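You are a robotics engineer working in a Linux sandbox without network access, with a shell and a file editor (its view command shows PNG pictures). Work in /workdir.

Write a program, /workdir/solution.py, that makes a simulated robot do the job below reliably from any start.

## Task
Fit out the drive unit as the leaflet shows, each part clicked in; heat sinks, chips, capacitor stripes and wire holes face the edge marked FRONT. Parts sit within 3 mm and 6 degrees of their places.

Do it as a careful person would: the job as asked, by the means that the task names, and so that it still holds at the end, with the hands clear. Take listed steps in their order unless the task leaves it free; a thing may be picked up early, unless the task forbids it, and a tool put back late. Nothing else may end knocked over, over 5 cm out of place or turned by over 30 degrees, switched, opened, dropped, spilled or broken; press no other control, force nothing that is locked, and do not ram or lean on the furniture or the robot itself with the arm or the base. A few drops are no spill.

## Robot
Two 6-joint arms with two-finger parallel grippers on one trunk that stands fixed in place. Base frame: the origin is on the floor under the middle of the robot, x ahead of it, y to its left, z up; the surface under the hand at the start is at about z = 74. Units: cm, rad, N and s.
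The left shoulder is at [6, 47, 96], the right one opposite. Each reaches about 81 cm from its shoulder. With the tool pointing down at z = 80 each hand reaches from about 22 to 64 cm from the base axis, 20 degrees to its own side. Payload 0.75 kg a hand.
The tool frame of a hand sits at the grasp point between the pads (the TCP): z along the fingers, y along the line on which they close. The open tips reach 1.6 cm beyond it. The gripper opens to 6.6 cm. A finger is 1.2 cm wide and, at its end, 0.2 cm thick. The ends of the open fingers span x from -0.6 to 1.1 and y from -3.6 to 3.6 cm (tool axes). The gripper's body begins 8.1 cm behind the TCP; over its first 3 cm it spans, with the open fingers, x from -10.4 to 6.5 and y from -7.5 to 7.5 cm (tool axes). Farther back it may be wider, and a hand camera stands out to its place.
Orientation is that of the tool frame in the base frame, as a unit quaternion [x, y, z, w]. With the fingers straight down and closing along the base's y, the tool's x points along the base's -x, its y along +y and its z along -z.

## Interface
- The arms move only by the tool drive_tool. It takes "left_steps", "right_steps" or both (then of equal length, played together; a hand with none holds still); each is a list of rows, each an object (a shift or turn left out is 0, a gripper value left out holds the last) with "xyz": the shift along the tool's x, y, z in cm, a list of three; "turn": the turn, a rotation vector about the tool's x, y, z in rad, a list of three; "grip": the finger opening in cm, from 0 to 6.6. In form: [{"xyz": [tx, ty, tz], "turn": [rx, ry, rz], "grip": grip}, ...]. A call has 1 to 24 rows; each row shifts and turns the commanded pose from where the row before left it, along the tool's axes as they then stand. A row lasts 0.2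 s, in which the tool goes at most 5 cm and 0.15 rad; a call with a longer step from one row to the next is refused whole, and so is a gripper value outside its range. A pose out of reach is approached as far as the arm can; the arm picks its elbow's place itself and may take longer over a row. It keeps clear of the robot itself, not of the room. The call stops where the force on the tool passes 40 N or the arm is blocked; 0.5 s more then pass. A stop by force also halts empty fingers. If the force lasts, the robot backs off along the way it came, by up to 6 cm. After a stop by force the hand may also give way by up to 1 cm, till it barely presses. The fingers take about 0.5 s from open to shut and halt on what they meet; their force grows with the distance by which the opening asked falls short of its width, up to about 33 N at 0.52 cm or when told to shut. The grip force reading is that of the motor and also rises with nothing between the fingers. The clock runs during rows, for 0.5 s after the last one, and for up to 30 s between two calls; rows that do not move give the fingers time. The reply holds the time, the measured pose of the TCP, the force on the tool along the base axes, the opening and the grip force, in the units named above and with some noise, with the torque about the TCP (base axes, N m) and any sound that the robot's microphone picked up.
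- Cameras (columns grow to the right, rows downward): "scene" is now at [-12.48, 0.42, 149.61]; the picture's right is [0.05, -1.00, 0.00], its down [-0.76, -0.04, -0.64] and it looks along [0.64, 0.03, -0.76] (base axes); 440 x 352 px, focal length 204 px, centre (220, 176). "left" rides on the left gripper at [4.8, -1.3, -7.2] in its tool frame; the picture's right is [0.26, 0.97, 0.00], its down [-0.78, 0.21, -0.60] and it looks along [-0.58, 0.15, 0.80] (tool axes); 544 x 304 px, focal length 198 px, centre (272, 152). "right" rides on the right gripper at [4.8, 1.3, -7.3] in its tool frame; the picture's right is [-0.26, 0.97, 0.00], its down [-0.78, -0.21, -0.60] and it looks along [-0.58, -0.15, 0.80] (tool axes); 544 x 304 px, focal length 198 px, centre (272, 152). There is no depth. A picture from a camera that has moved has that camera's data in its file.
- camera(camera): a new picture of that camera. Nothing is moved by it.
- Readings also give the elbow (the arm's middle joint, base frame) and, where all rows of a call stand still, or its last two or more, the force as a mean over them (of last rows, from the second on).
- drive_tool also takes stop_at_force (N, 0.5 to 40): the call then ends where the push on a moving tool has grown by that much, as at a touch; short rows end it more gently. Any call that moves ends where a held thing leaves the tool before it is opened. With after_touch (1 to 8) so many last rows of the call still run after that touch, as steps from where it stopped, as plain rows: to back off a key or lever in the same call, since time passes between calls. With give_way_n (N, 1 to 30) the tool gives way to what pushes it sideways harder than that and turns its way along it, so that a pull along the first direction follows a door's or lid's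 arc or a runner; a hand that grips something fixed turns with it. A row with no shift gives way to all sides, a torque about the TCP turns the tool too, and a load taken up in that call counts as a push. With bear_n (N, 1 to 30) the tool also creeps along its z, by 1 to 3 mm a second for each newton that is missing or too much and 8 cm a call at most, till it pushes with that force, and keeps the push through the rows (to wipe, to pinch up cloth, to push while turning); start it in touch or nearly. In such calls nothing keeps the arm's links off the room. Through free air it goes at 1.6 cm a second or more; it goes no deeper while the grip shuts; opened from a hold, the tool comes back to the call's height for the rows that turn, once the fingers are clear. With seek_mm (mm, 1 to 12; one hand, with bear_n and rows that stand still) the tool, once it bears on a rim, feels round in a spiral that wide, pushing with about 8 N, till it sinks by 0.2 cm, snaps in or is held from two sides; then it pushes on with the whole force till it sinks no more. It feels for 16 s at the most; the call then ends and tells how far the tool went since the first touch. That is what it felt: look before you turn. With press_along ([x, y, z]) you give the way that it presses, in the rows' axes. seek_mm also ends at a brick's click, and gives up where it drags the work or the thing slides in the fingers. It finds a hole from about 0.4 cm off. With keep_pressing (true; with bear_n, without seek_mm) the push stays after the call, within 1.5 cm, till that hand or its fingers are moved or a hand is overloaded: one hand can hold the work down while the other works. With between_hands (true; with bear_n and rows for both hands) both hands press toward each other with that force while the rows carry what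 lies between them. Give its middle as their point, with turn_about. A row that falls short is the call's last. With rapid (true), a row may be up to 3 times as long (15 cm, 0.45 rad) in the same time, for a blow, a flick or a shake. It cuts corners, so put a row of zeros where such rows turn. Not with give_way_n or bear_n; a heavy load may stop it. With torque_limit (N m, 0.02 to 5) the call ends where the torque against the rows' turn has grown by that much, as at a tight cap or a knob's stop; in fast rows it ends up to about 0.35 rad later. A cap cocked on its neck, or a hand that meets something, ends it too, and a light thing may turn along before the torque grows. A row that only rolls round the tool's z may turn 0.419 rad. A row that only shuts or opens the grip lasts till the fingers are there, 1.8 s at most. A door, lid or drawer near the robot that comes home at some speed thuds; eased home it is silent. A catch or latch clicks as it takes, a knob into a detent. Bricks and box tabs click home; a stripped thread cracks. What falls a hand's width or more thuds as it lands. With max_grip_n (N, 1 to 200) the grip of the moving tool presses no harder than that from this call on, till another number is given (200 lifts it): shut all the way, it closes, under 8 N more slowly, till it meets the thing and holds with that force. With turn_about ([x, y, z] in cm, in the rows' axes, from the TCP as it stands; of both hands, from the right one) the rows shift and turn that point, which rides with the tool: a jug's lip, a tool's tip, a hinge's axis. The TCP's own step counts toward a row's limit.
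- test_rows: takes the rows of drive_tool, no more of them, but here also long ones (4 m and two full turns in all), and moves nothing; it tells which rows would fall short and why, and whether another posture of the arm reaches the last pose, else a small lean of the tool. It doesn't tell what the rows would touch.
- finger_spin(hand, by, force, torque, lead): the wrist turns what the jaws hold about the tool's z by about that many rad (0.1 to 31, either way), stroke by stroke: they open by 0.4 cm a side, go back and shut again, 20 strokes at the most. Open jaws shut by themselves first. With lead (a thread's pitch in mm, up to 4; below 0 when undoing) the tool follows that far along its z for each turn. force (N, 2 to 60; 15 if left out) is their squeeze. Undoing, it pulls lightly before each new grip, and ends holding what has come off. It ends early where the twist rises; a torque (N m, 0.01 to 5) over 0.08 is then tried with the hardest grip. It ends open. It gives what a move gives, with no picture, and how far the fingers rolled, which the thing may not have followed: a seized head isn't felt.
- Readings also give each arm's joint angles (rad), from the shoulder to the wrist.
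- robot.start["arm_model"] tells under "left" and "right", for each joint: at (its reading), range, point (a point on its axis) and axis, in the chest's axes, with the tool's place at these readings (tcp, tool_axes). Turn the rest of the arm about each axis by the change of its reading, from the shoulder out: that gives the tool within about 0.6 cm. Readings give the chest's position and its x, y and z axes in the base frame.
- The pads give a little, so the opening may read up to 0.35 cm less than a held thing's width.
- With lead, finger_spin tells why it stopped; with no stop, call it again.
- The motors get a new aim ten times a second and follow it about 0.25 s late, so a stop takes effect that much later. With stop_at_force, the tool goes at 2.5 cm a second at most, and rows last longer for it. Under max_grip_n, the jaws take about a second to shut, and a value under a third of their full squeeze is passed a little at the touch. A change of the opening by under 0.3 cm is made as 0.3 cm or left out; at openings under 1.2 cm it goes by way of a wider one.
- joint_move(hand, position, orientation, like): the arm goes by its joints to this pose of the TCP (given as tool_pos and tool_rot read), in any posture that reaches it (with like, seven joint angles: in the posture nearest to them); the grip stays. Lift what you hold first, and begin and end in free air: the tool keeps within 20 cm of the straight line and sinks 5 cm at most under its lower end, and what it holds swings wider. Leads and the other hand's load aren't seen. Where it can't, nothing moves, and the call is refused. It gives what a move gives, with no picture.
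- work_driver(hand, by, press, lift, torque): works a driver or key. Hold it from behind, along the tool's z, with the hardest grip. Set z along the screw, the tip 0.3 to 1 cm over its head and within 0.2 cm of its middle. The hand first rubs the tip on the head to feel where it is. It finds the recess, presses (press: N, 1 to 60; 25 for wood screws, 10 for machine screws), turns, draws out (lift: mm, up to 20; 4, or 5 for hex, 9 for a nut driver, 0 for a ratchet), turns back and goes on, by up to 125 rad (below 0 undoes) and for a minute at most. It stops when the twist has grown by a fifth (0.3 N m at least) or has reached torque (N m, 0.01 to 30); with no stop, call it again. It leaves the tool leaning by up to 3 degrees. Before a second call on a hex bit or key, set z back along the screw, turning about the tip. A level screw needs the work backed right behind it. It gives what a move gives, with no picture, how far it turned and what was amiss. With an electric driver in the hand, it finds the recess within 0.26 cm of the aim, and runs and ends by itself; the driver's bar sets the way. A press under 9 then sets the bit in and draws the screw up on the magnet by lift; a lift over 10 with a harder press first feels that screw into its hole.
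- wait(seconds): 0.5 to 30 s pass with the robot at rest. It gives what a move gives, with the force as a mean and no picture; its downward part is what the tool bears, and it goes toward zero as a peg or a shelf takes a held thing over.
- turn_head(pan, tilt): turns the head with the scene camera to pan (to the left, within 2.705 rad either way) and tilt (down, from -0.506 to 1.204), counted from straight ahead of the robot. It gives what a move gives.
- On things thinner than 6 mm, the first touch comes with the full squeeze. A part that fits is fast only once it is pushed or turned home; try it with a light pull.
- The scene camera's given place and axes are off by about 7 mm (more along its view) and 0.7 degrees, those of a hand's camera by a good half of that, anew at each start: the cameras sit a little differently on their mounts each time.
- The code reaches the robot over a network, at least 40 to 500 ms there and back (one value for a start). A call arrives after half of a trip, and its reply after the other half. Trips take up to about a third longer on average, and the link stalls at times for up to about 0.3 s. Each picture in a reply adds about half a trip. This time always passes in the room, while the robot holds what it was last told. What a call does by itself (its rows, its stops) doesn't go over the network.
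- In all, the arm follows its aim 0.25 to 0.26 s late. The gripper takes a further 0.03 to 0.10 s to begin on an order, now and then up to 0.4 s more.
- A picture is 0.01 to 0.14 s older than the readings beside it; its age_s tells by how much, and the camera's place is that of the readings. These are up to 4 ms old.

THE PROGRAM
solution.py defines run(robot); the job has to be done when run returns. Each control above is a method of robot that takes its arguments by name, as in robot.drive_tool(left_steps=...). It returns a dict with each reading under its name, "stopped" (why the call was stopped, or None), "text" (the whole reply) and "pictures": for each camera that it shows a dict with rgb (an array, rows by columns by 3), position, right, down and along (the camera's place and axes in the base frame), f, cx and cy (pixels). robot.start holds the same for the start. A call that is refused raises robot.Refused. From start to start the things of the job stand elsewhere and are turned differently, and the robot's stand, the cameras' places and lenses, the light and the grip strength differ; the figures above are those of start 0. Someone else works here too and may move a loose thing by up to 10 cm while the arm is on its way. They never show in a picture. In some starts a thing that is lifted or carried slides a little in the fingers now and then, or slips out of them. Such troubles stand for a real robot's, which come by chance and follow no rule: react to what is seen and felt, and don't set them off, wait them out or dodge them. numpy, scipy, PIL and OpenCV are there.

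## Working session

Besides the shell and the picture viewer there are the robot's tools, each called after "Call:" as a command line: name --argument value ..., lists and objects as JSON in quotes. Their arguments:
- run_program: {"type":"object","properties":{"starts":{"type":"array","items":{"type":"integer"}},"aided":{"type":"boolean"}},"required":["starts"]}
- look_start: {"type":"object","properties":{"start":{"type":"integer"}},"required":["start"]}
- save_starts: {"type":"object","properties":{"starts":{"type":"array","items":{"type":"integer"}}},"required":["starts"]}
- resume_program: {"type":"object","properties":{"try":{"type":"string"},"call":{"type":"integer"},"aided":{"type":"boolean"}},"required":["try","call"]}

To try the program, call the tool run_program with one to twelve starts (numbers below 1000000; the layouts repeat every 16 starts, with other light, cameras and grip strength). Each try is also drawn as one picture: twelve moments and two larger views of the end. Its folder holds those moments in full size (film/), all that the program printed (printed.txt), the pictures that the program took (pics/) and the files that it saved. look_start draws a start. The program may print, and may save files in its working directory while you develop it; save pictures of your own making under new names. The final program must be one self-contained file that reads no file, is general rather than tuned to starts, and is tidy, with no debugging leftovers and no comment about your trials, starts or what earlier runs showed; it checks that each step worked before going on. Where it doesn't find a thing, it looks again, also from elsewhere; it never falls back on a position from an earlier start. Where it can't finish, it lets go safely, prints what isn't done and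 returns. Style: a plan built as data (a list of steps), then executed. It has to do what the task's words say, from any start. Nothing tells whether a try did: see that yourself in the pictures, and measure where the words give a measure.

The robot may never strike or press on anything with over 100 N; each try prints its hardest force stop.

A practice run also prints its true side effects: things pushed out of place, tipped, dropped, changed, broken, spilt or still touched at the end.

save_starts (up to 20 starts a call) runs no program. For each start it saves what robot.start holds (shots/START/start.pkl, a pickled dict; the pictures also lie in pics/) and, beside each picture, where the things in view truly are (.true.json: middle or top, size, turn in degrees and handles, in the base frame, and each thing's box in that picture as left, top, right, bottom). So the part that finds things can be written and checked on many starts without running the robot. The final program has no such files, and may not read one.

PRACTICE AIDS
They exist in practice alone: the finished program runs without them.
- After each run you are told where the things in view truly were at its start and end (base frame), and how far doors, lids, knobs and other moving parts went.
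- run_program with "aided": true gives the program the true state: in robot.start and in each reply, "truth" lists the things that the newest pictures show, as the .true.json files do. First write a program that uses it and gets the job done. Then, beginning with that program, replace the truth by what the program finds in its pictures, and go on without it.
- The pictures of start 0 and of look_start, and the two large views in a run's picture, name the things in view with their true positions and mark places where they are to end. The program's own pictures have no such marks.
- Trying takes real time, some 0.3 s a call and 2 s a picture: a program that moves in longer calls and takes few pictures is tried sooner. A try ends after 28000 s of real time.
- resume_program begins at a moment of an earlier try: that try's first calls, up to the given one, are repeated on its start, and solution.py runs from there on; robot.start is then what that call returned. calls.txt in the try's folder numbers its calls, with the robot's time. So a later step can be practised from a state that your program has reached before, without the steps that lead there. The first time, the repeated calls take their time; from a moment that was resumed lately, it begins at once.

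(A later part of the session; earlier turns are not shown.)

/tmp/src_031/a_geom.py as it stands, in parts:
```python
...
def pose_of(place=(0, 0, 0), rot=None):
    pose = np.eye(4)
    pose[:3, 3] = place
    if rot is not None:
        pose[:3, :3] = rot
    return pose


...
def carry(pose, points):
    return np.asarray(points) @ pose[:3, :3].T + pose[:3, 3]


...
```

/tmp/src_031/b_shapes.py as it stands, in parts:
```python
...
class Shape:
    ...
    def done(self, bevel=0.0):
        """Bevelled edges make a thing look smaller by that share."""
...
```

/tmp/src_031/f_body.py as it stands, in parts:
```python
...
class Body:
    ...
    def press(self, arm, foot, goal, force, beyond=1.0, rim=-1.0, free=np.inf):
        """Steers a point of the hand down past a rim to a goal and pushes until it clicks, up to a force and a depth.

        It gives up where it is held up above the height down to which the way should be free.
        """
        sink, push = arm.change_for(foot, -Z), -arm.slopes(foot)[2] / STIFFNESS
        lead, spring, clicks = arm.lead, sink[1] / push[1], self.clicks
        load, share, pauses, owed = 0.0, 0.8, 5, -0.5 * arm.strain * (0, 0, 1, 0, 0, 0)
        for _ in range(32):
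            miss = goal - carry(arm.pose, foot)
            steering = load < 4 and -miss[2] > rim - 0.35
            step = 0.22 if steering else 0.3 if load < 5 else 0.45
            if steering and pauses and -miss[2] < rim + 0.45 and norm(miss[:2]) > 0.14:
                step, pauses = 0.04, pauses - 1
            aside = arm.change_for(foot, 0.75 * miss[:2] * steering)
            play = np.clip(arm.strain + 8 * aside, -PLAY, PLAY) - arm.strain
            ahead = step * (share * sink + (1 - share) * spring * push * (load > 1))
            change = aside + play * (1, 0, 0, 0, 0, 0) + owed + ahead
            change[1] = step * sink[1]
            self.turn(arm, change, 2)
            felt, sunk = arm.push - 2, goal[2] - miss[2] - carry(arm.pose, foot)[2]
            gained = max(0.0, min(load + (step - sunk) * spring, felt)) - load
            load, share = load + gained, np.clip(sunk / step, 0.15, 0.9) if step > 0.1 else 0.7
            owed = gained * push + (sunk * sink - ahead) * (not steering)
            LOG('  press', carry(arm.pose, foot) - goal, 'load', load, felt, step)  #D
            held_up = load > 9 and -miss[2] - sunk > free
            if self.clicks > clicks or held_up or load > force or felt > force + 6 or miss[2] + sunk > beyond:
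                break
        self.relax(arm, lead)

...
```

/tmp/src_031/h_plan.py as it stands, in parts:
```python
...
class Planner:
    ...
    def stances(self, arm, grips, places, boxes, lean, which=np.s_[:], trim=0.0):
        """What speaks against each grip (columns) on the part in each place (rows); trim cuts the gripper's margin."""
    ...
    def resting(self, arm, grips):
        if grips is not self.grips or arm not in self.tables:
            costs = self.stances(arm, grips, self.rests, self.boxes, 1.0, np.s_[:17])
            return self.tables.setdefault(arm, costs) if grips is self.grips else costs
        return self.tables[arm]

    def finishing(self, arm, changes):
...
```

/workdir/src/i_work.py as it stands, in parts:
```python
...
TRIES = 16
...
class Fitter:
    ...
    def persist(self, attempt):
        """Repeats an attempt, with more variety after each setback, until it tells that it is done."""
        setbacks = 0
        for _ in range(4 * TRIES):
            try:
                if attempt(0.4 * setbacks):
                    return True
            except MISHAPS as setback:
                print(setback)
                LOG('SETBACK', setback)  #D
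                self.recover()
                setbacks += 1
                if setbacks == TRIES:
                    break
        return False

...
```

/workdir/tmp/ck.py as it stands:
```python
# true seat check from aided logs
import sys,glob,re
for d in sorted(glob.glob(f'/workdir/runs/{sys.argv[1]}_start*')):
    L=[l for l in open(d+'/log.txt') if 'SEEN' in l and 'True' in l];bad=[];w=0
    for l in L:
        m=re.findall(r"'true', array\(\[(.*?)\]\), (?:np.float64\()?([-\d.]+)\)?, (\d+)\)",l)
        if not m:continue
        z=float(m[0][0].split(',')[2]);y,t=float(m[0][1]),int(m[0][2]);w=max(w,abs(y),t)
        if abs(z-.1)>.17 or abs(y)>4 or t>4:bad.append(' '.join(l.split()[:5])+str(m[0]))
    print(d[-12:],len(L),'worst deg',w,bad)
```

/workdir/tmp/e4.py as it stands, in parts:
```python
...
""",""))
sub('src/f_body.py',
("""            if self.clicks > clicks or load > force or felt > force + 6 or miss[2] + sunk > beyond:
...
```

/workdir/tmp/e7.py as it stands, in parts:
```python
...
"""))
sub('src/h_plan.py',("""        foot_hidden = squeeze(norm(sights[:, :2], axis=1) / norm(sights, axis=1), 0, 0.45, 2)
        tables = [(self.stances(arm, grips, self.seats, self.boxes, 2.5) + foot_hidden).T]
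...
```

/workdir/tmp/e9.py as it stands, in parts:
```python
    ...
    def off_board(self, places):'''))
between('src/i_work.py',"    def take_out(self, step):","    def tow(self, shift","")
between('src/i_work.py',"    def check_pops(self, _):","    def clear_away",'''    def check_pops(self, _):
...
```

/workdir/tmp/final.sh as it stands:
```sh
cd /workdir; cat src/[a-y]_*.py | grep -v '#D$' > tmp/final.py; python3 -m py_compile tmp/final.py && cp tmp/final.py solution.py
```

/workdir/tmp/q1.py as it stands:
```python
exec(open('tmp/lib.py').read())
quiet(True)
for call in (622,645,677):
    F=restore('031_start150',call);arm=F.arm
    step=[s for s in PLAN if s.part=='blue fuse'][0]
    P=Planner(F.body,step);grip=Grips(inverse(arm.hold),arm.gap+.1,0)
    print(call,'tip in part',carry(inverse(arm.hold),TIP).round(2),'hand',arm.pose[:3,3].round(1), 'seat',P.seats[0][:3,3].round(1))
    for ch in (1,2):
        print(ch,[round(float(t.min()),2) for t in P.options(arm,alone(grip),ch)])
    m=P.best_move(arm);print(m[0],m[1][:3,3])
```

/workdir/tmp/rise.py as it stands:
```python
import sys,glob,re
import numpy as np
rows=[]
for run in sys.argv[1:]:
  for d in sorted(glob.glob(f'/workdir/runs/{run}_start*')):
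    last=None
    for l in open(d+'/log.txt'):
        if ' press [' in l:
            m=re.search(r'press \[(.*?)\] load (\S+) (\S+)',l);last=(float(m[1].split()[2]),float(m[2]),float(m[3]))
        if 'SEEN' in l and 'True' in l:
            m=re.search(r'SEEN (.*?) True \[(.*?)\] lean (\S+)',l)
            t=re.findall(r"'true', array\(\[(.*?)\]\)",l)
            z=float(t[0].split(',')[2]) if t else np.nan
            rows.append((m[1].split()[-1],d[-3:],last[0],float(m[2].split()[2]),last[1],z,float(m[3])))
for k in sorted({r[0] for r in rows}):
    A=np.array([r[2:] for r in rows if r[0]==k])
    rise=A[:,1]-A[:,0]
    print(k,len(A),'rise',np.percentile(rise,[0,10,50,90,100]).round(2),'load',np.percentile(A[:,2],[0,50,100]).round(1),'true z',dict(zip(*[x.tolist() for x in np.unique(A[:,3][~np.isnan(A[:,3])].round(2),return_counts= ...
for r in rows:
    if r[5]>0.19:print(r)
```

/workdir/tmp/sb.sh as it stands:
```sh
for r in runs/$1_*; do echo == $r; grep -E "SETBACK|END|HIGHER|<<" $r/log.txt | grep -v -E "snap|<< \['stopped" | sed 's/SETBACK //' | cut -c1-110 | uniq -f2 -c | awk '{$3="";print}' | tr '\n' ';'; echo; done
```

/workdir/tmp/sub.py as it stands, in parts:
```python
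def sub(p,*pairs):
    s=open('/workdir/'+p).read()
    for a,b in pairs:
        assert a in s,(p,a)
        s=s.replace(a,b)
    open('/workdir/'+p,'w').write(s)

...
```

```bash
cd /workdir && PYTHONPATH=tmp python3 - <<'E'
from sub import *
sub('src/h_plan.py',
("""        if grips is not self.grips or arm not in self.tables:
            costs = self.stances(arm, grips, self.rests, self.boxes, 1.0, np.s_[:17])
            return self.tables.setdefault(arm, costs) if grips is self.grips else costs
        return self.tables[arm]
""","""        if grips is not self.grips:
            # Fingers that took the part off the ground may reach the mat a little before it does.
            return self.stances(arm, grips, pose_of(0.35 * Z) @ self.rests, self.boxes, 1.0, np.s_[:17])
        if arm not in self.tables:
            self.tables[arm] = self.stances(arm, grips, self.rests, self.boxes, 1.0, np.s_[:17])
        return self.tables[arm]
"""))
sub('src/i_work.py',
("""        \"\"\"Repeats an attempt, with more variety after each setback, until it tells that it is done.\"\"\"
        setbacks = 0
        for _ in range(4 * TRIES):
            try:
                if attempt(0.4 * setbacks):
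""","""        \"\"\"Repeats an attempt until it tells that it is done, with more variety after setbacks or a long time.\"\"\"
        setbacks = 0
        for count in range(4 * TRIES):
            try:
                if attempt(0.4 * max(setbacks, count / 3 - 2)):
"""))
sub('src/f_body.py',
("""            miss = goal - carry(arm.pose, foot)
            steering""","""            miss, clicked = goal - carry(arm.pose, foot), self.clicks > clicks
            steering"""),
("""            if self.clicks > clicks or held_up or load > force or felt > force + 6 or miss[2] + sunk > beyond:
""","""            # After a click under a light push, one more step makes sure that the part is fully home.
            home = clicked or self.clicks > clicks and load > 14
            if home or held_up or load > force or felt > force + 6 or miss[2] + sunk > beyond:
"""))
E
python3 tmp/q1.py; sh tmp/lg.sh 029_start120 0 9999 "settle|gone|press|board|tray|hold" | awk '/STEP.*control card/{p=1} /STEP.*relay/{p=0} p' | cut -c1-150 | head -70
```

```text
622 tip in part [-0.   -0.42  2.27] hand [29.3 20.  81.8] seat [58.5  3.2 76.6]
1 [inf, 7.3, inf]
2 [inf, 7.3, inf]
 move 1 7.3 54
rest [29.57 13.17 74.42]
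645 tip in part [-0.   -0.42  2.21] hand [28.2 12.7 81.5] seat [58.5  3.2 76.6]
1 [inf, 7.3, inf]
2 [inf, 7.3, inf]
 move 1 7.3 54
rest [29.57 13.17 74.42]
677 tip in part [ 0.   -0.43  2.2 ] hand [28.1 12.6 81.5] seat [58.5  3.2 76.6]
1 [inf, 7.3, inf]
2 [inf, 7.3, inf]
 move 1 7.3 54
rest [29.57 13.17 74.42]
181 275 STEP Step(part='control card', x=10.1, y=7.2) cpu 29.48
181 275 plan 1 7.47 pick 0.53 skew 0.0 left close[0. 1. 0.] along[-0.61 0. -0.79] tip[1.3 -0.1 3.5]
183 280 wanted ('control card', 0.95, 2.7, ([-0.15, 0.16, 0.05, -0.47, -0.26, -0.23]), 1)
183 280 cost 0.53 0.52 sunk -0.05
189 288 shut 0.42 0.51 [0.02 0.01 0.17 -0.12 -0.12 0.29]
192 291 move 1 6.01 879
192 291 meeting 0.62 [32.28 12.37 81.52]
197 304 offered 0.88 [-0.1 0.03 -0.1 0.07 0.45 -0.1 ]
199 306 offered 0.83 [-0.03 0.05 0.05 -0.19 0.06 0.32]
201 309 shut 0.42 0.51 [-0.05 0.01 -0.01 -0.14 0.09 -0.08]
205 315 move 0 1.99 0
211 323 over [-0.03 -0.04 1.5 0.57 -0.06 1.14]
223 334 SEEN control card False [0.08 0.18 0.79 0.99 -0.32 1.65] lean 40.66 [('true', ([0.35, -0.26, 0.9 ]), 1.0, 4)]
223 334 HIGHER 0.0 1.4
254 364 SEEN control card False [0.01 0.01 0.58 0.92 -0.32 1.5 ] lean 40.65 [('true', ([0.05, -0.35, 0.5 ]), 1.0, 10)]
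257 369 SETBACK the control card did not click in
261 374 INSPECTED [0.17 -0.05 0.04 0.12 -5.13 -0.58]
261 374 move 2 12.07 1006
261 374 meeting 0.97 [30.47 14.18 84.42]
265 388 offered 0.65 [-0.02 -0.16 -0.31 -1.89 0.19 -0.43]
267 390 offered 0.69 [0.06 0.01 -0.24 -0.17 -0.08 0.26]
269 397 shut 0.86 0.51 [-0.01 -0.08 0.11 -0.06 -0.18 0.04]
271 400 SETBACK the left hand missed the control card
271 400 move 2 12.65 505
271 400 meeting 1.3 [30.79 -4.99 90.68]
276 415 offered 0.61 [0.52 0.13 -0.1 -0.37 -1.74 -0.46]
278 417 offered 0.54 [0.04 -0.03 0.02 0.37 -1.03 0.39]
284 423 shut 6.11 6.13 [0.11 0.02 -0.02 -1.11 0.01 -0.52]
288 431 move 1 6.56 207
288 431 meeting 1.23 [42.29 7.57 90.57]
292 439 offered 0.62 [-0.09 -0.07 -0.21 -0.03 -0.69 1.29]
294 441 offered 0.58 [0.01 0.01 -0.07 0.09 -0.42 0.21]
296 444 shut 0.44 0.51 [-0.04 0.02 0.11 0.24 0.04 0.12]
300 451 move 2 11.7 1119
300 451 meeting 1.65 [34.84 12.12 92.78]
305 466 offered 0.73 [0.09 -0.06 0.04 -0.53 -0.03 0.14]
307 468 offered 0.69 [0.07 -0.04 -0.08 0.47 0.15 0.57]
309 471 shut 0.42 0.51 [-0.06 -0.03 0. -0.21 0.17 -0.07]
313 479 move 1 6.14 882
313 479 meeting 1.44 [46.77 6.42 92.16]
317 488 offered 0.86 [0.02 -0.12 -0.02 -1.84 -0.17 1. ]
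319 490 offered 0.81 [-0.03 -0.03 -0.02 -0.26 -0.02 -0.3 ]
321 493 shut 0.42 0.51 [0.03 0.05 0.05 -0.04 -0.23 -0.06]
325 500 move 2 10.59 1016
325 500 meeting 1.27 [28.69 -4.07 90.89]
330 509 offered 0.78 [-0.13 0.24 0.03 -0.05 0.34 -0.36]
332 511 offered 0.79 [-0.01 0.07 0.03 0.14 -0.65 0.12]
334 514 shut 0.42 0.51 [-0.04 -0.11 -0.14 -0.01 -0.08 -0.12]
338 520 move 1 6.27 882
338 520 meeting 1.2 [29.85 -14.56 90.74]
342 527 offered 0.89 [0.37 -0.08 0.06 0.09 0.04 0.56]
344 529 offered 0.86 [-0.04 -0.01 -0. 0.14 0.01 0.07]
347 532 shut 0.44 0.51 [0.04 0.02 0.04 0.2 -0.42 -0.42]
352 542 move 0 2.21 0
360 558 over [-0. -0.04 1.52 0.2 0.06 -0.11]
385 582 << ['heard: snap']
387 584 SEEN control card True [-0.02 -0.09 0.01 -0.4 -0.04 0.3 ] lean 31.49 [('true', ([0.05, -0.35, 0. ]), 0.0, 1)]
```

```bash
cd /workdir && sed -i '/fitter.eyes.look_over(step) for step in fitter.room.filled/d' src/i_work.py && sh tmp/final.sh && python3 tmp/unused.py; awk 'length>120' solution.py; sh tmp/mk.sh && cp -r src /tmp/src_032
```

```text
undefined set()
```

Call:
run_program --starts '[147,148,149,151,152,153,154,155,156,157,158,159]' --aided true

```text
start 147: the program ran to its end; ended at 1058 s after 770 calls; force stops 0; side effects: none; picture: runs/032_start147/film.png
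truly, at the start (base frame, cm): drive unit middle [48.0, 2.0, 76.0], turned -4.0 degrees; power card middle [57.5, 32.0, 77.0], turned -90.0 degrees; power card middle [57.5, 25.0, 77.0], turned -90.0 degrees; power card middle [57.5, 18.0, 77.0], turned -90.0 degrees; control card middle [52.0, 22.0, 77.0], turned -90.0 degrees; relay middle [67.4, 38.8, 75.8], turned -154.0 degrees; relay middle [55.6, 38.8, 74.9], turned 141.0 degrees; relay middle [48.8, -12.2, 75.8], turned 28.0 degrees; capacitor middle [48.5, -21.7, 76.0], turned -79.0 degrees; capacitor middle [64.8, -28.2, 76.0], turned -121.0 degrees; choke middle [38.2, -33.0, 75.2], turned -49.0 degrees; choke middle [48.5, -35.3, 75.2], turned 28.0 degrees; blue fuse middle [32.0, 21.7, 74.4], turned 124.0 degrees; red fuse middle [62.4, 20.5, 74.4], turned -142.0 degrees; yellow fuse middle [74.9, 31.4, 74.4], turned -31.0 degrees; three-way terminal block middle [54.0, -18.1, 75.3], turned 42.0 degrees
truly, at the end (base frame, cm): drive unit middle [43.5, 0.9, 76.0], turned -4.0 degrees; power card middle [34.0, 8.0, 79.3], turned -3.0 degrees; power card middle [40.6, 7.6, 79.3], turned -4.0 degrees; power card middle [47.2, 7.1, 79.3], turned -4.0 degrees; relay middle [37.5, 3.3, 78.4], turned 176.0 degrees; relay middle [42.3, 3.0, 78.4], turned -4.0 degrees; relay middle [32.7, 3.7, 78.4], turned -4.0 degrees; capacitor middle [48.2, 2.8, 78.7], turned -3.0 degrees; capacitor middle [53.9, 2.4, 78.7], turned -6.0 degrees; choke middle [53.6, -2.4, 77.9], turned 86.0 degrees; choke middle [47.8, -2.0, 77.9], turned 176.0 degrees; yellow fuse middle [41.9, -1.7, 78.3], turned -4.0 degrees; three-way terminal block middle [32.2, -5.7, 78.0], turned -4.0 degrees; five-way terminal block middle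 [39.0, -6.2, 78.0], turned -4.0 degrees; four-way terminal block middle [52.0, -7.1, 78.0], turned -4.0 degrees
All parts are clicked in.

start 148: the program ran to its end; ended at 1346 s after 953 calls; force stops 0; side effects: none; picture: runs/032_start148/film.png
truly, at the start (base frame, cm): drive unit middle [47.6, -7.6, 76.0], turned -87.0 degrees; power card middle [57.5, 32.0, 77.0], turned -90.0 degrees; power card middle [57.5, 25.0, 77.0], turned -90.0 degrees; power card middle [57.5, 18.0, 77.0], turned -90.0 degrees; control card middle [52.0, 22.0, 77.0], turned -90.0 degrees; relay middle [33.4, 18.2, 75.8], turned 2.0 degrees; relay middle [45.9, 44.1, 75.8], turned 42.0 degrees; relay middle [65.0, 22.3, 75.8], turned -167.0 degrees; capacitor middle [51.8, -30.8, 76.0], turned 36.0 degrees; capacitor middle [57.2, -27.1, 76.0], turned -85.0 degrees; choke middle [62.2, -12.8, 75.2], turned -85.0 degrees; choke middle [61.9, -44.2, 75.2], turned 144.0 degrees; blue fuse middle [32.2, -1.6, 74.4], turned 109.0 degrees; red fuse middle [54.7, 11.7, 74.7], turned 65.0 degrees; three-way terminal block middle [71.6, -27.9, 75.3], turned -156.0 degrees; five-way terminal block middle [40.6, -34.4, 75.3], turned -46.0 degrees
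truly, at the end (base frame, cm): drive unit middle [47.6, -7.7, 76.0], turned -87.0 degrees; power card middle [53.6, 2.6, 79.2], turned -87.0 degrees; power card middle [53.9, -4.0, 79.2], turned -87.0 degrees; power card middle [54.3, -10.6, 79.2], turned -88.0 degrees; control card middle [54.9, -17.5, 79.3], turned -88.0 degrees; relay middle [49.3, -1.4, 78.4], turned 93.0 degrees; relay middle [49.1, 3.4, 78.4], turned -88.0 degrees; relay middle [49.5, -6.2, 78.4], turned -87.0 degrees; capacitor middle [50.0, -12.1, 78.7], turned -88.0 degrees; capacitor middle [50.3, -17.9, 78.7], turned -88.0 degrees; choke middle [45.5, -18.1, 77.9], turned -177.0 degrees; choke middle [45.2, -12.3, 77.9], turned 2.0 degrees; red fuse middle [44.7, -1.6, 78.3], turned 92.0 degrees; yellow fuse middle [44.8, -6.4, 78.3], turned -87.0 degrees; three-way terminal block middle [39.7, 2.8, 78.0], turned -87.0 degrees; five-way terminal block middle [40.0, -4.0, 78.0], turned -87.0 degrees
All parts are clicked in.

start 149: the program ran to its end; ended at 1529 s after 843 calls; force stops 0; side effects: none; picture: runs/032_start149/film.png
truly, at the start (base frame, cm): drive unit middle [45.3, -4.8, 76.0], turned -90.0 degrees; power card middle [52.5, 32.0, 77.0], turned -90.0 degrees; power card middle [52.5, 25.0, 77.0], turned -90.0 degrees; power card middle [52.5, 18.0, 77.0], turned -90.0 degrees; control card middle [47.0, 22.0, 77.0], turned -90.0 degrees; relay middle [60.1, 12.5, 75.8], turned 99.0 degrees; relay middle [60.9, -8.3, 75.8], turned 100.0 degrees; relay middle [37.8, 11.4, 75.4], turned 1.0 degrees; capacitor middle [49.3, -25.3, 76.0], turned -153.0 degrees; capacitor middle [44.7, -44.5, 76.0], turned -95.0 degrees; choke middle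 [27.2, -6.1, 75.2], turned -158.0 degrees; choke middle [41.7, -27.4, 75.2], turned 94.0 degrees; blue fuse middle [58.8, 22.5, 74.4], turned -7.0 degrees; red fuse middle [49.1, 44.2, 74.4], turned -48.0 degrees; yellow fuse middle [66.4, 26.5, 74.4], turned -20.0 degrees; three-way terminal block middle [53.3, -32.9, 75.3], turned 142.0 degrees
truly, at the end (base frame, cm): drive unit middle [45.3, -4.7, 76.0], turned -90.0 degrees; power card middle [51.8, -1.4, 79.2], turned -89.0 degrees; power card middle [51.8, 5.2, 79.2], turned -90.0 degrees; power card middle [51.8, -7.9, 79.3], turned -91.0 degrees; control card middle [52.1, -14.9, 79.2], turned -91.0 degrees; relay middle [47.3, 6.3, 78.4], turned 89.0 degrees; relay middle [47.3, -3.3, 78.4], turned 91.0 degrees; relay middle [47.3, 1.5, 78.5], turned 89.0 degrees; capacitor middle [47.5, -9.2, 78.7], turned -90.0 degrees; capacitor middle [47.4, -15.0, 78.7], turned -89.0 degrees; choke middle [42.7, -9.2, 77.9], turned 179.0 degrees; choke middle [42.6, -15.0, 77.9], turned 0.0 degrees; blue fuse middle [42.6, 6.3, 78.3], turned -91.0 degrees; red fuse middle [42.6, 1.5, 78.3], turned 89.0 degrees; yellow fuse middle [42.6, -3.3, 78.3], turned 88.0 degrees; three-way terminal block middle [37.9, 6.1, 78.0], turned -90.0 degrees
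All parts are clicked in.

start 151: the program ran to its end; ended at 1030 s after 721 calls; force stops 0; side effects: none; picture: runs/032_start151/film.png
truly, at the start (base frame, cm): drive unit middle [29.7, -4.5, 76.0], turned -89.0 degrees; power card middle [42.5, 32.0, 77.0], turned -90.0 degrees; power card middle [42.5, 25.0, 77.0], turned -90.0 degrees; power card middle [42.5, 18.0, 77.0], turned -90.0 degrees; control card middle [37.0, 22.0, 77.0], turned -90.0 degrees; relay middle [57.8, 29.5, 75.8], turned 146.0 degrees; relay middle [51.9, 13.2, 75.8], turned -78.0 degrees; relay middle [34.2, 38.9, 74.9], turned 112.0 degrees; capacitor middle [37.3, -22.8, 76.0], turned 173.0 degrees; capacitor middle [40.2, -34.1, 76.0], turned 142.0 degrees; choke middle [46.1, -30.4, 75.2], turned 112.0 degrees; choke middle [46.5, -4.6, 75.2], turned 63.0 degrees; blue fuse middle [36.4, 45.4, 74.4], turned 102.0 degrees; red fuse middle [50.0, 25.3, 74.4], turned -114.0 degrees; yellow fuse middle [28.2, 12.9, 74.8], turned -83.0 degrees; three-way terminal block middle [43.0, -23.5, 75.3], turned 179.0 degrees
truly, at the end (base frame, cm): drive unit middle [29.7, -4.5, 76.0], turned -89.0 degrees; power card middle [36.1, 5.6, 79.2], turned -89.0 degrees; power card middle [36.2, -1.0, 79.2], turned -89.0 degrees; power card middle [36.3, -7.5, 79.2], turned -88.0 degrees; control card middle [36.8, -14.5, 79.3], turned -89.0 degrees; relay middle [31.5, 6.6, 78.4], turned -88.0 degrees; relay middle [31.6, 1.8, 78.4], turned 91.0 degrees; relay middle [31.7, -3.0, 78.4], turned -88.0 degrees; capacitor middle [32.1, -14.7, 78.7], turned -88.0 degrees; capacitor middle [32.0, -8.9, 78.7], turned -88.0 degrees; choke middle [27.2, -9.0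, 77.9], turned 1.0 degrees; choke middle [27.3, -14.8, 77.9], turned 1.0 degrees; blue fuse middle [26.8, 6.5, 78.3], turned 91.0 degrees; red fuse middle [26.9, 1.7, 78.3], turned 92.0 degrees; yellow fuse middle [27.0, -3.1, 78.3], turned 91.0 degrees; three-way terminal block middle [22.1, 6.2, 78.0], turned -89.0 degrees
All parts are clicked in.

start 152: the program ran to its end; ended at 1331 s after 1050 calls; force stops 0; side effects: none; picture: runs/032_start152/film.png
truly, at the start (base frame, cm): drive unit middle [48.4, -9.9, 76.0], turned 2.0 degrees; power card middle [52.5, 32.0, 77.0], turned -90.0 degrees; power card middle [52.5, 25.0, 77.0], turned -90.0 degrees; power card middle [52.5, 18.0, 77.0], turned -90.0 degrees; control card middle [47.0, 22.0, 77.0], turned -90.0 degrees; relay middle [60.1, 9.2, 75.8], turned 55.0 degrees; relay middle [67.5, 31.7, 75.8], turned -20.0 degrees; relay middle [60.0, 14.9, 75.8], turned -163.0 degrees; capacitor middle [52.1, -29.0, 76.0], turned -139.0 degrees; capacitor middle [44.4, -32.5, 76.0], turned -93.0 degrees; choke middle [40.2, -24.3, 75.2], turned 55.0 degrees; choke middle [67.6, -33.8, 75.2], turned 156.0 degrees; blue fuse middle [42.2, 6.2, 74.4], turned -161.0 degrees; red fuse middle [26.4, 16.0, 74.4], turned -142.0 degrees; yellow fuse middle [50.7, 6.0, 74.4], turned -71.0 degrees; three-way terminal block middle [26.1, -9.2, 75.3], turned 123.0 degrees
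truly, at the end (base frame, cm): drive unit middle [48.4, -10.0, 76.0], turned 2.0 degrees; power card middle [44.8, -3.6, 79.2], turned 1.0 degrees; power card middle [38.2, -3.8, 79.2], turned 2.0 degrees; relay middle [42.1, -8.2, 78.4], turned 3.0 degrees; relay middle [46.9, -8.0, 78.4], turned -179.0 degrees; relay middle [37.3, -8.3, 78.4], turned -177.0 degrees; capacitor middle [52.8, -7.6, 78.7], turned 2.0 degrees; capacitor middle [58.6, -7.4, 78.7], turned 3.0 degrees; choke middle [52.9, -12.4, 77.9], turned -88.0 degrees; red fuse middle [42.2, -12.9, 78.3], turned 2.0 degrees; yellow fuse middle [29.9, -23.4, 74.4], turned -88.0 degrees; three-way terminal block middle [26.1, -9.2, 75.3], turned 123.0 degrees; five-way terminal block middle [43.1, -41.6, 75.3], turned 75.0 degrees; four-way terminal block middle [29.0, -17.5, 75.3], turned -143.0 degrees
Not clicked in: yellow fuse, 3-way terminal block, 5-way terminal block, 2-way terminal block, 4-way terminal block

start 153: the program ran to its end; ended at 1213 s after 812 calls; force stops 0; side effects: none; picture: runs/032_start153/film.png
truly, at the start (base frame, cm): drive unit middle [54.0, 0.5, 76.0], turned -89.0 degrees; power card middle [52.5, 37.0, 77.0], turned -90.0 degrees; power card middle [52.5, 30.0, 77.0], turned -90.0 degrees; power card middle [52.5, 23.0, 77.0], turned -90.0 degrees; control card middle [47.0, 27.0, 77.0], turned -90.0 degrees; relay middle [68.8, 39.5, 75.8], turned 172.0 degrees; relay middle [35.8, 11.7, 75.8], turned -173.0 degrees; relay middle [43.6, 18.2, 76.2], turned 102.0 degrees; capacitor middle [34.3, -12.7, 76.0], turned -45.0 degrees; capacitor middle [56.7, -18.6, 76.0], turned -69.0 degrees; choke middle [57.4, -23.4, 75.2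], turned 2.0 degrees; choke middle [26.9, -3.5, 75.2], turned -1.0 degrees; blue fuse middle [26.9, 10.2, 74.4], turned 130.0 degrees; red fuse middle [57.1, 24.9, 75.6], turned 0.0 degrees; yellow fuse middle [34.8, 2.4, 74.4], turned 129.0 degrees; three-way terminal block middle [29.9, -39.0, 75.3], turned -114.0 degrees
truly, at the end (base frame, cm): drive unit middle [50.8, 0.2, 76.0], turned -88.0 degrees; power card middle [57.1, 3.8, 79.2], turned -87.0 degrees; power card middle [56.9, 10.4, 79.2], turned -87.0 degrees; power card middle [57.4, -2.8, 79.2], turned -89.0 degrees; control card middle [58.0, -9.7, 79.2], turned -88.0 degrees; relay middle [52.7, 1.6, 78.4], turned 92.0 degrees; relay middle [52.5, 6.4, 78.4], turned -88.0 degrees; relay middle [52.4, 11.2, 78.4], turned -89.0 degrees; capacitor middle [53.1, -4.3, 78.7], turned -88.0 degrees; capacitor middle [53.3, -10.0, 78.7], turned -87.0 degrees; choke middle [48.5, -10.2, 77.9], turned -88.0 degrees; choke middle [48.3, -4.4, 77.9], turned -178.0 degrees; blue fuse middle [47.7, 11.1, 78.3], turned 90.0 degrees; red fuse middle [47.8, 6.3, 78.3], turned -88.0 degrees; yellow fuse middle [48.0, 1.5, 78.3], turned 92.0 degrees; three-way terminal block middle [43.0, 10.7, 78.0], turned -89.0 degrees
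All parts are clicked in.

start 154: the program ran to its end; ended at 1074 s after 747 calls; force stops 0; side effects: none; picture: runs/032_start154/film.png
truly, at the start (base frame, cm): drive unit middle [43.3, -4.8, 76.0], turned -108.0 degrees; power card middle [57.5, 32.0, 77.0], turned -90.0 degrees; power card middle [57.5, 25.0, 77.0], turned -90.0 degrees; power card middle [57.5, 18.0, 77.0], turned -90.0 degrees; control card middle [52.0, 22.0, 77.0], turned -90.0 degrees; relay middle [34.5, 42.4, 75.8], turned 84.0 degrees; relay middle [64.5, 23.6, 75.8], turned 78.0 degrees; relay middle [61.0, 8.8, 75.8], turned -180.0 degrees; capacitor middle [67.3, -22.7, 76.0], turned 110.0 degrees; capacitor middle [45.4, -36.4, 76.0], turned 76.0 degrees; choke middle [59.8, -26.7, 75.2], turned 56.0 degrees; choke middle [67.7, -31.1, 75.2], turned 43.0 degrees; blue fuse middle [30.1, 32.3, 74.4], turned -130.0 degrees; red fuse middle [32.3, 15.5, 74.4], turned -52.0 degrees; yellow fuse middle [65.4, 31.8, 74.4], turned 157.0 degrees; three-way terminal block middle [67.3, -15.2, 75.3], turned -180.0 degrees
truly, at the end (base frame, cm): drive unit middle [43.3, -4.8, 76.0], turned -108.0 degrees; power card middle [48.5, -9.8, 79.2], turned -108.0 degrees; power card middle [52.4, 2.8, 79.2], turned -108.0 degrees; power card middle [50.5, -3.5, 79.2], turned -108.0 degrees; control card middle [46.8, -16.5, 79.3], turned -108.0 degrees; relay middle [48.5, 5.1, 78.5], turned -107.0 degrees; relay middle [47.1, 0.5, 78.4], turned 73.0 degrees; relay middle [45.7, -4.1, 78.4], turned 73.0 degrees; capacitor middle [42.3, -15.3, 78.7], turned -108.0 degrees; capacitor middle [44.1, -9.8, 78.7], turned -108.0 degrees; choke middle [39.5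, -8.3, 77.9], turned -17.0 degrees; choke middle [37.7, -13.8, 77.9], turned -18.0 degrees; blue fuse middle [44.1, 6.5, 78.3], turned 72.0 degrees; red fuse middle [42.6, 2.0, 78.3], turned 71.0 degrees; yellow fuse middle [41.2, -2.6, 78.3], turned 71.0 degrees; three-way terminal block middle [39.5, 7.7, 78.0], turned -108.0 degrees
All parts are clicked in.

start 155: the program ran to its end; ended at 1261 s after 794 calls; force stops 0; side effects: none; picture: runs/032_start155/film.png
truly, at the start (base frame, cm): drive unit middle [46.2, -0.5, 76.0], turned 37.0 degrees; power card middle [52.5, 37.0, 77.0], turned -90.0 degrees; power card middle [52.5, 30.0, 77.0], turned -90.0 degrees; power card middle [52.5, 23.0, 77.0], turned -90.0 degrees; control card middle [47.0, 27.0, 77.0], turned -90.0 degrees; relay middle [58.3, 19.7, 75.8], turned -65.0 degrees; relay middle [62.9, 35.9, 75.8], turned 117.0 degrees; relay middle [25.6, 29.5, 75.8], turned 29.0 degrees; capacitor middle [42.4, -23.3, 76.0], turned 176.0 degrees; capacitor middle [49.8, -29.2, 76.0], turned -156.0 degrees; choke middle [53.8, -22.0, 75.2], turned -72.0 degrees; choke middle [36.2, -20.9, 75.2], turned 47.0 degrees; blue fuse middle [36.1, 50.9, 74.4], turned 146.0 degrees; red fuse middle [56.8, 28.6, 74.4], turned 90.0 degrees; three-way terminal block middle [31.2, -32.0, 75.3], turned -121.0 degrees; five-way terminal block middle [33.4, -41.6, 75.3], turned -144.0 degrees
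truly, at the end (base frame, cm): drive unit middle [46.2, -0.5, 76.0], turned 37.0 degrees; power card middle [34.4, -1.2, 79.3], turned 36.0 degrees; power card middle [39.7, 2.6, 79.2], turned 36.0 degrees; power card middle [45.0, 6.6, 79.2], turned 37.0 degrees; control card middle [50.3, 11.0, 79.3], turned 36.0 degrees; relay middle [40.1, -2.6, 78.4], turned -143.0 degrees; relay middle [36.2, -5.5, 78.4], turned 37.0 degrees; relay middle [43.9, 0.2, 78.5], turned 37.0 degrees; capacitor middle [48.6, 3.9, 78.7], turned 37.0 degrees; yellow fuse middle [46.7, -3.6, 78.3], turned -144.0 degrees; three-way terminal block middle [42.0, -12.9, 78.0], turned 36.0 degrees; five-way terminal block middle [47.4, -8.8, 78.0], turned 36.0 degrees; four-way terminal block middle [57.9, -1.1, 78.0], turned 36.0 degrees
All parts are clicked in.

start 156: the program ran to its end; ended at 1079 s after 769 calls; force stops 0; side effects: none; picture: runs/032_start156/film.png
truly, at the start (base frame, cm): drive unit middle [44.0, -5.0, 76.0], turned -90.0 degrees; power card middle [52.5, 32.0, 77.0], turned -90.0 degrees; power card middle [52.5, 25.0, 77.0], turned -90.0 degrees; power card middle [52.5, 18.0, 77.0], turned -90.0 degrees; control card middle [47.0, 22.0, 77.0], turned -90.0 degrees; relay middle [46.8, 39.0, 75.4], turned -159.0 degrees; relay middle [30.9, 26.2, 75.8], turned 123.0 degrees; relay middle [57.8, -1.2, 75.8], turned 21.0 degrees; capacitor middle [34.8, -25.4, 76.0], turned 11.0 degrees; capacitor middle [43.6, -35.6, 76.0], turned -5.0 degrees; choke middle [63.3, -28.1, 75.2], turned 24.0 degrees; choke middle [56.6, -35.6, 75.2], turned -25.0 degrees; blue fuse middle [64.9, 41.4, 74.4], turned -19.0 degrees; red fuse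 middle [60.1, 33.0, 74.4], turned 24.0 degrees; yellow fuse middle [29.8, 8.4, 74.4], turned 159.0 degrees; three-way terminal block middle [62.7, -36.4, 75.3], turned 101.0 degrees
truly, at the end (base frame, cm): drive unit middle [44.0, -5.0, 76.0], turned -90.0 degrees; power card middle [50.6, -8.1, 79.4], turned -89.0 degrees; power card middle [50.5, 5.0, 79.2], turned -89.0 degrees; power card middle [50.5, -1.6, 79.2], turned -89.0 degrees; control card middle [50.9, -15.1, 79.2], turned -90.0 degrees; capacitor middle [46.2, -15.3, 78.7], turned -89.0 degrees; choke middle [41.4, -15.3, 77.9], turned 0.0 degrees; choke middle [41.4, -9.5, 77.9], turned 180.0 degrees; yellow fuse middle [41.3, -3.6, 78.3], turned -90.0 degrees; three-way terminal block middle [36.6, 5.8, 78.0], turned -90.0 degrees; five-way terminal block middle [36.6, -1.0, 78.0], turned -90.0 degrees; four-way terminal block middle [36.6, -14.0, 78.0], turned -90.0 degrees
All parts are clicked in.

start 157: the program ran to its end; ended at 1709 s after 1022 calls; force stops 0; side effects: none; picture: runs/032_start157/film.png
truly, at the start (base frame, cm): drive unit middle [50.9, -1.0, 76.0], turned -88.0 degrees; power card middle [57.5, 37.0, 77.0], turned -90.0 degrees; power card middle [57.5, 30.0, 77.0], turned -90.0 degrees; power card middle [57.5, 23.0, 77.0], turned -90.0 degrees; control card middle [52.0, 27.0, 77.0], turned -90.0 degrees; relay middle [64.5, 39.3, 75.8], turned -55.0 degrees; relay middle [45.0, 15.4, 75.4], turned 149.0 degrees; relay middle [35.9, 12.4, 75.8], turned -170.0 degrees; capacitor middle [51.7, -19.5, 76.0], turned 113.0 degrees; capacitor middle [56.3, -29.2, 76.0], turned -40.0 degrees; choke middle [38.6, -19.2, 75.2],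 turned 109.0 degrees; choke middle [47.2, -26.3, 75.2], turned -67.0 degrees; blue fuse middle [32.2, 44.3, 74.4], turned 154.0 degrees; red fuse middle [34.9, 30.0, 74.4], turned -175.0 degrees; yellow fuse middle [30.5, 22.9, 74.4], turned 41.0 degrees; three-way terminal block middle [63.3, -37.6, 75.3], turned -97.0 degrees
truly, at the end (base frame, cm): drive unit middle [50.9, -1.0, 76.0], turned -88.0 degrees; power card middle [57.0, 9.2, 79.3], turned -87.0 degrees; power card middle [57.6, -4.0, 79.2], turned -88.0 degrees; power card middle [57.3, 2.7, 79.2], turned -87.0 degrees; control card middle [58.2, -10.8, 79.2], turned -88.0 degrees; relay middle [52.7, 5.3, 78.4], turned -88.0 degrees; relay middle [52.9, 0.5, 78.5], turned -89.0 degrees; relay middle [52.5, 10.1, 78.4], turned -88.0 degrees; capacitor middle [53.6, -11.2, 78.7], turned -87.0 degrees; capacitor middle [53.3, -5.4, 78.7], turned -87.0 degrees; choke middle [48.8, -11.4, 77.9], turned 92.0 degrees; choke middle [48.5, -5.6, 77.9], turned 91.0 degrees; blue fuse middle [47.8, 9.9, 78.3], turned 91.0 degrees; red fuse middle [48.0, 5.1, 78.3], turned 91.0 degrees; yellow fuse middle [48.2, 0.3, 78.3], turned 91.0 degrees; three-way terminal block middle [43.1, 9.5, 78.0], turned -88.0 degrees
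All parts are clicked in.

start 158: the program ran to its end; ended at 1191 s after 832 calls; force stops 0; side effects: none; picture: runs/032_start158/film.png
truly, at the start (base frame, cm): drive unit middle [49.7, -3.5, 76.0], turned -85.0 degrees; power card middle [57.5, 32.0, 77.0], turned -90.0 degrees; power card middle [57.5, 25.0, 77.0], turned -90.0 degrees; power card middle [57.5, 18.0, 77.0], turned -90.0 degrees; control card middle [52.0, 22.0, 77.0], turned -90.0 degrees; relay middle [34.2, 40.0, 75.8], turned 94.0 degrees; relay middle [68.1, 25.2, 75.8], turned -105.0 degrees; relay middle [36.3, 21.6, 75.8], turned -141.0 degrees; capacitor middle [46.0, -23.9, 76.0], turned 159.0 degrees; capacitor middle [58.8, -28.9, 76.0], turned -45.0 degrees; choke middle [65.3, -16.0, 75.2], turned 138.0 degrees; choke middle [41.9, -36.3, 75.2], turned -21.0 degrees; blue fuse middle [42.9, 42.6, 74.4], turned -117.0 degrees; red fuse middle [66.1, 31.8, 74.4], turned -6.0 degrees; yellow fuse middle [49.1, 34.7, 75.7], turned 4.0 degrees; three-way terminal block middle [53.9, -39.2, 75.3], turned 24.0 degrees
truly, at the end (base frame, cm): drive unit middle [49.7, -3.5, 76.0], turned -85.0 degrees; power card middle [55.9, 0.5, 79.2], turned -84.0 degrees; power card middle [55.2, 7.0, 79.2], turned -84.0 degrees; power card middle [56.5, -6.1, 79.2], turned -86.0 degrees; control card middle [57.4, -13.0, 79.3], turned -85.0 degrees; relay middle [50.7, 7.6, 78.4], turned -84.0 degrees; relay middle [51.1, 2.8, 78.4], turned -85.0 degrees; relay middle [51.5, -1.9, 78.4], turned -84.0 degrees; capacitor middle [52.8, -13.6, 78.7], turned -84.0 degrees; capacitor middle [52.3, -7.8, 78.7], turned -85.0 degrees; choke middle [48.1, -14.0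, 77.9], turned 96.0 degrees; choke middle [47.5, -8.2, 77.9], turned -85.0 degrees; blue fuse middle [46.0, 7.2, 78.3], turned 94.0 degrees; red fuse middle [46.4, 2.4, 78.3], turned 97.0 degrees; yellow fuse middle [46.9, -2.4, 78.3], turned 94.0 degrees; five-way terminal block middle [41.9, -0.2, 78.0], turned -85.0 degrees
All parts are clicked in.

start 159: the program ran to its end; ended at 1261 s after 834 calls; force stops 0; side effects: none; picture: runs/032_start159/film.png
truly, at the start (base frame, cm): drive unit middle [39.0, -5.0, 76.0], turned -90.0 degrees; power card middle [47.5, 32.0, 77.0], turned -90.0 degrees; power card middle [47.5, 25.0, 77.0], turned -90.0 degrees; power card middle [47.5, 18.0, 77.0], turned -90.0 degrees; control card middle [42.0, 22.0, 77.0], turned -90.0 degrees; relay middle [53.9, 11.1, 75.8], turned -36.0 degrees; relay middle [45.4, 45.5, 75.8], turned -34.0 degrees; relay middle [27.5, 12.3, 75.8], turned -136.0 degrees; capacitor middle [53.8, -21.7, 76.0], turned 103.0 degrees; capacitor middle [29.7, -34.7, 76.0], turned -83.0 degrees; choke middle [41.2, -49.5, 75.2], turned -139.0 degrees; choke middle [55.9, -30.9, 75.2], turned -18.0 degrees; blue fuse middle [55.0, 6.0, 74.4], turned 94.0 degrees; red fuse middle [47.2, 38.2, 74.7], turned 71.0 degrees; yellow fuse middle [25.7, 0.6, 74.4], turned -142.0 degrees; five-way terminal block middle [56.1, -13.8, 75.3], turned -62.0 degrees
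truly, at the end (base frame, cm): drive unit middle [39.0, -5.0, 76.0], turned -90.0 degrees; power card middle [45.5, -8.2, 79.2], turned -90.0 degrees; power card middle [45.6, 5.0, 79.2], turned -90.0 degrees; power card middle [45.5, -1.6, 79.2], turned -89.0 degrees; control card middle [45.9, -15.1, 79.3], turned -91.0 degrees; relay middle [41.0, -3.6, 78.4], turned -89.0 degrees; relay middle [41.0, 6.0, 78.4], turned -90.0 degrees; relay middle [41.0, 1.2, 78.4], turned 90.0 degrees; capacitor middle [41.2, -9.5, 78.7], turned -90.0 degrees; capacitor middle [41.3, -15.3, 78.7], turned -89.0 degrees; choke middle [36.4, -9.5, 77.9], turned 90.0 degrees; choke middle [36.5, -15.3, 77.9], turned 0.0 degrees; blue fuse middle [36.3, 6.0, 78.3], turned 89.0 degrees; red fuse middle [36.3, 1.2, 78.3], turned -90.0 degrees; yellow fuse middle [36.3, -3.6, 78.3], turned -90.0 degrees; three-way terminal block middle [31.6, 5.8, 78.0], turned -91.0 degrees
All parts are clicked in.
```

```bash
cd /workdir; sh tmp/sb.sh 032 | cut -c1-400; python3 tmp/ck.py 032; python3 tmp/rise.py 032
```

```text
== runs/032_start147
1 399  the choke may have slid;1 770  END [] cpu 97.39;
== runs/032_start148
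1 217  HIGHER 0.0 -1.57;2 247  the relay may have slid;1 618  the red fuse may have slid;1 623  << ['heard: thud', 'stopped in row 9 (left hand): the held thing left the tool; the commanded pose;1 623  stopped in row 9 (left hand): the held thing left the tool; the commanded pose is now the measured one;3 666  the red fuse did not click in;1 953  END [] cpu 98.41;
== runs/032_start149
1 225  HIGHER 0.0 -1.62;1 293  the relay may have slid;1 843  END [] cpu 88.92;
== runs/032_start151
1 352  the capacitor may have slid;1 721  END [] cpu 89.12;
== runs/032_start152
1 213  HIGHER 0.0 1.41;1 443  the capacitor did not click in;1 515  the fingers missed the choke;10 714  the yellow fuse did not click in;1 1050  END ['yellow fuse', '3-way terminal block', '5-way terminal block', '2-way terminal block', '4-way t;
== runs/032_start153
1 226  HIGHER 0.0 -1.48;1 738  the fingers missed the 2-way terminal block;1 742  the 2-way terminal block is not where it was;1 759  the 2-way terminal block may have slid;1 812  END [] cpu 65.09;
== runs/032_start154
1 198  HIGHER 0.0 -1.53;1 747  END [] cpu 80.4;
== runs/032_start155
1 794  END [] cpu 68.66;
== runs/032_start156
1 66  the power card may have slid;1 216  HIGHER 0.0 -1.61;1 712  the 2-way terminal block may have slid;1 769  END [] cpu 82.43;
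== runs/032_start157
1 75  the right hand missed the power card;1 251  HIGHER 0.0 -1.64;1 322  the relay may have slid;4 687  the yellow fuse did not click in;1 935  the 2-way terminal block may have slid;1 1022  END [] cpu 103.02;
== runs/032_start158
1 250  HIGHER 0.0 -1.59;1 802  the 4-way terminal block may have slid;1 832  END [] cpu 84.34;
== runs/032_start159
1 218  HIGHER 0.0 -1.66;2 363  the capacitor did not click in;1 834  END [] cpu 80.0;
032_start147 18 worst deg 3 []
032_start148 18 worst deg 3 []
032_start149 18 worst deg 2 []
032_start151 18 worst deg 2 []
032_start152 13 worst deg 3 []
032_start153 18 worst deg 2.0 []
032_start154 18 worst deg 3 []
032_start155 18 worst deg 3 []
032_start156 18 worst deg 3 []
032_start157 18 worst deg 2 []
032_start158 18 worst deg 2.0 []
032_start159 18 worst deg 3 []
block 44 rise [-0.07 -0.02  0.01  0.02  0.04] load [ 6.1 15.7 21.6] true z {0.1: 16}
capacitor 24 rise [-0.03 -0.02  0.01  0.03  0.04] load [11.2 15.4 18.3] true z {0.1: 24}
card 48 rise [-0.04 -0.02  0.01  0.03  0.04] load [ 4.6 12.  21.9] true z {0.0: 36, 0.1: 11, 0.2: 1}
choke 24 rise [-0.03 -0.03  0.01  0.02  0.05] load [ 8.7 15.7 19.8] true z {0.1: 24}
fuse 35 rise [-0.03 -0.02  0.01  0.03  0.05] load [10.9 15.7 26.8] true z {0.05: 35}
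relay 36 rise [-0.02 -0.01  0.02  0.04  0.06] load [ 8.9 14.2 16.7] true z {0.0: 35, 0.1: 1}
('card', '156', -0.03, -0.01, 15.26, 0.2, 44.29)
```

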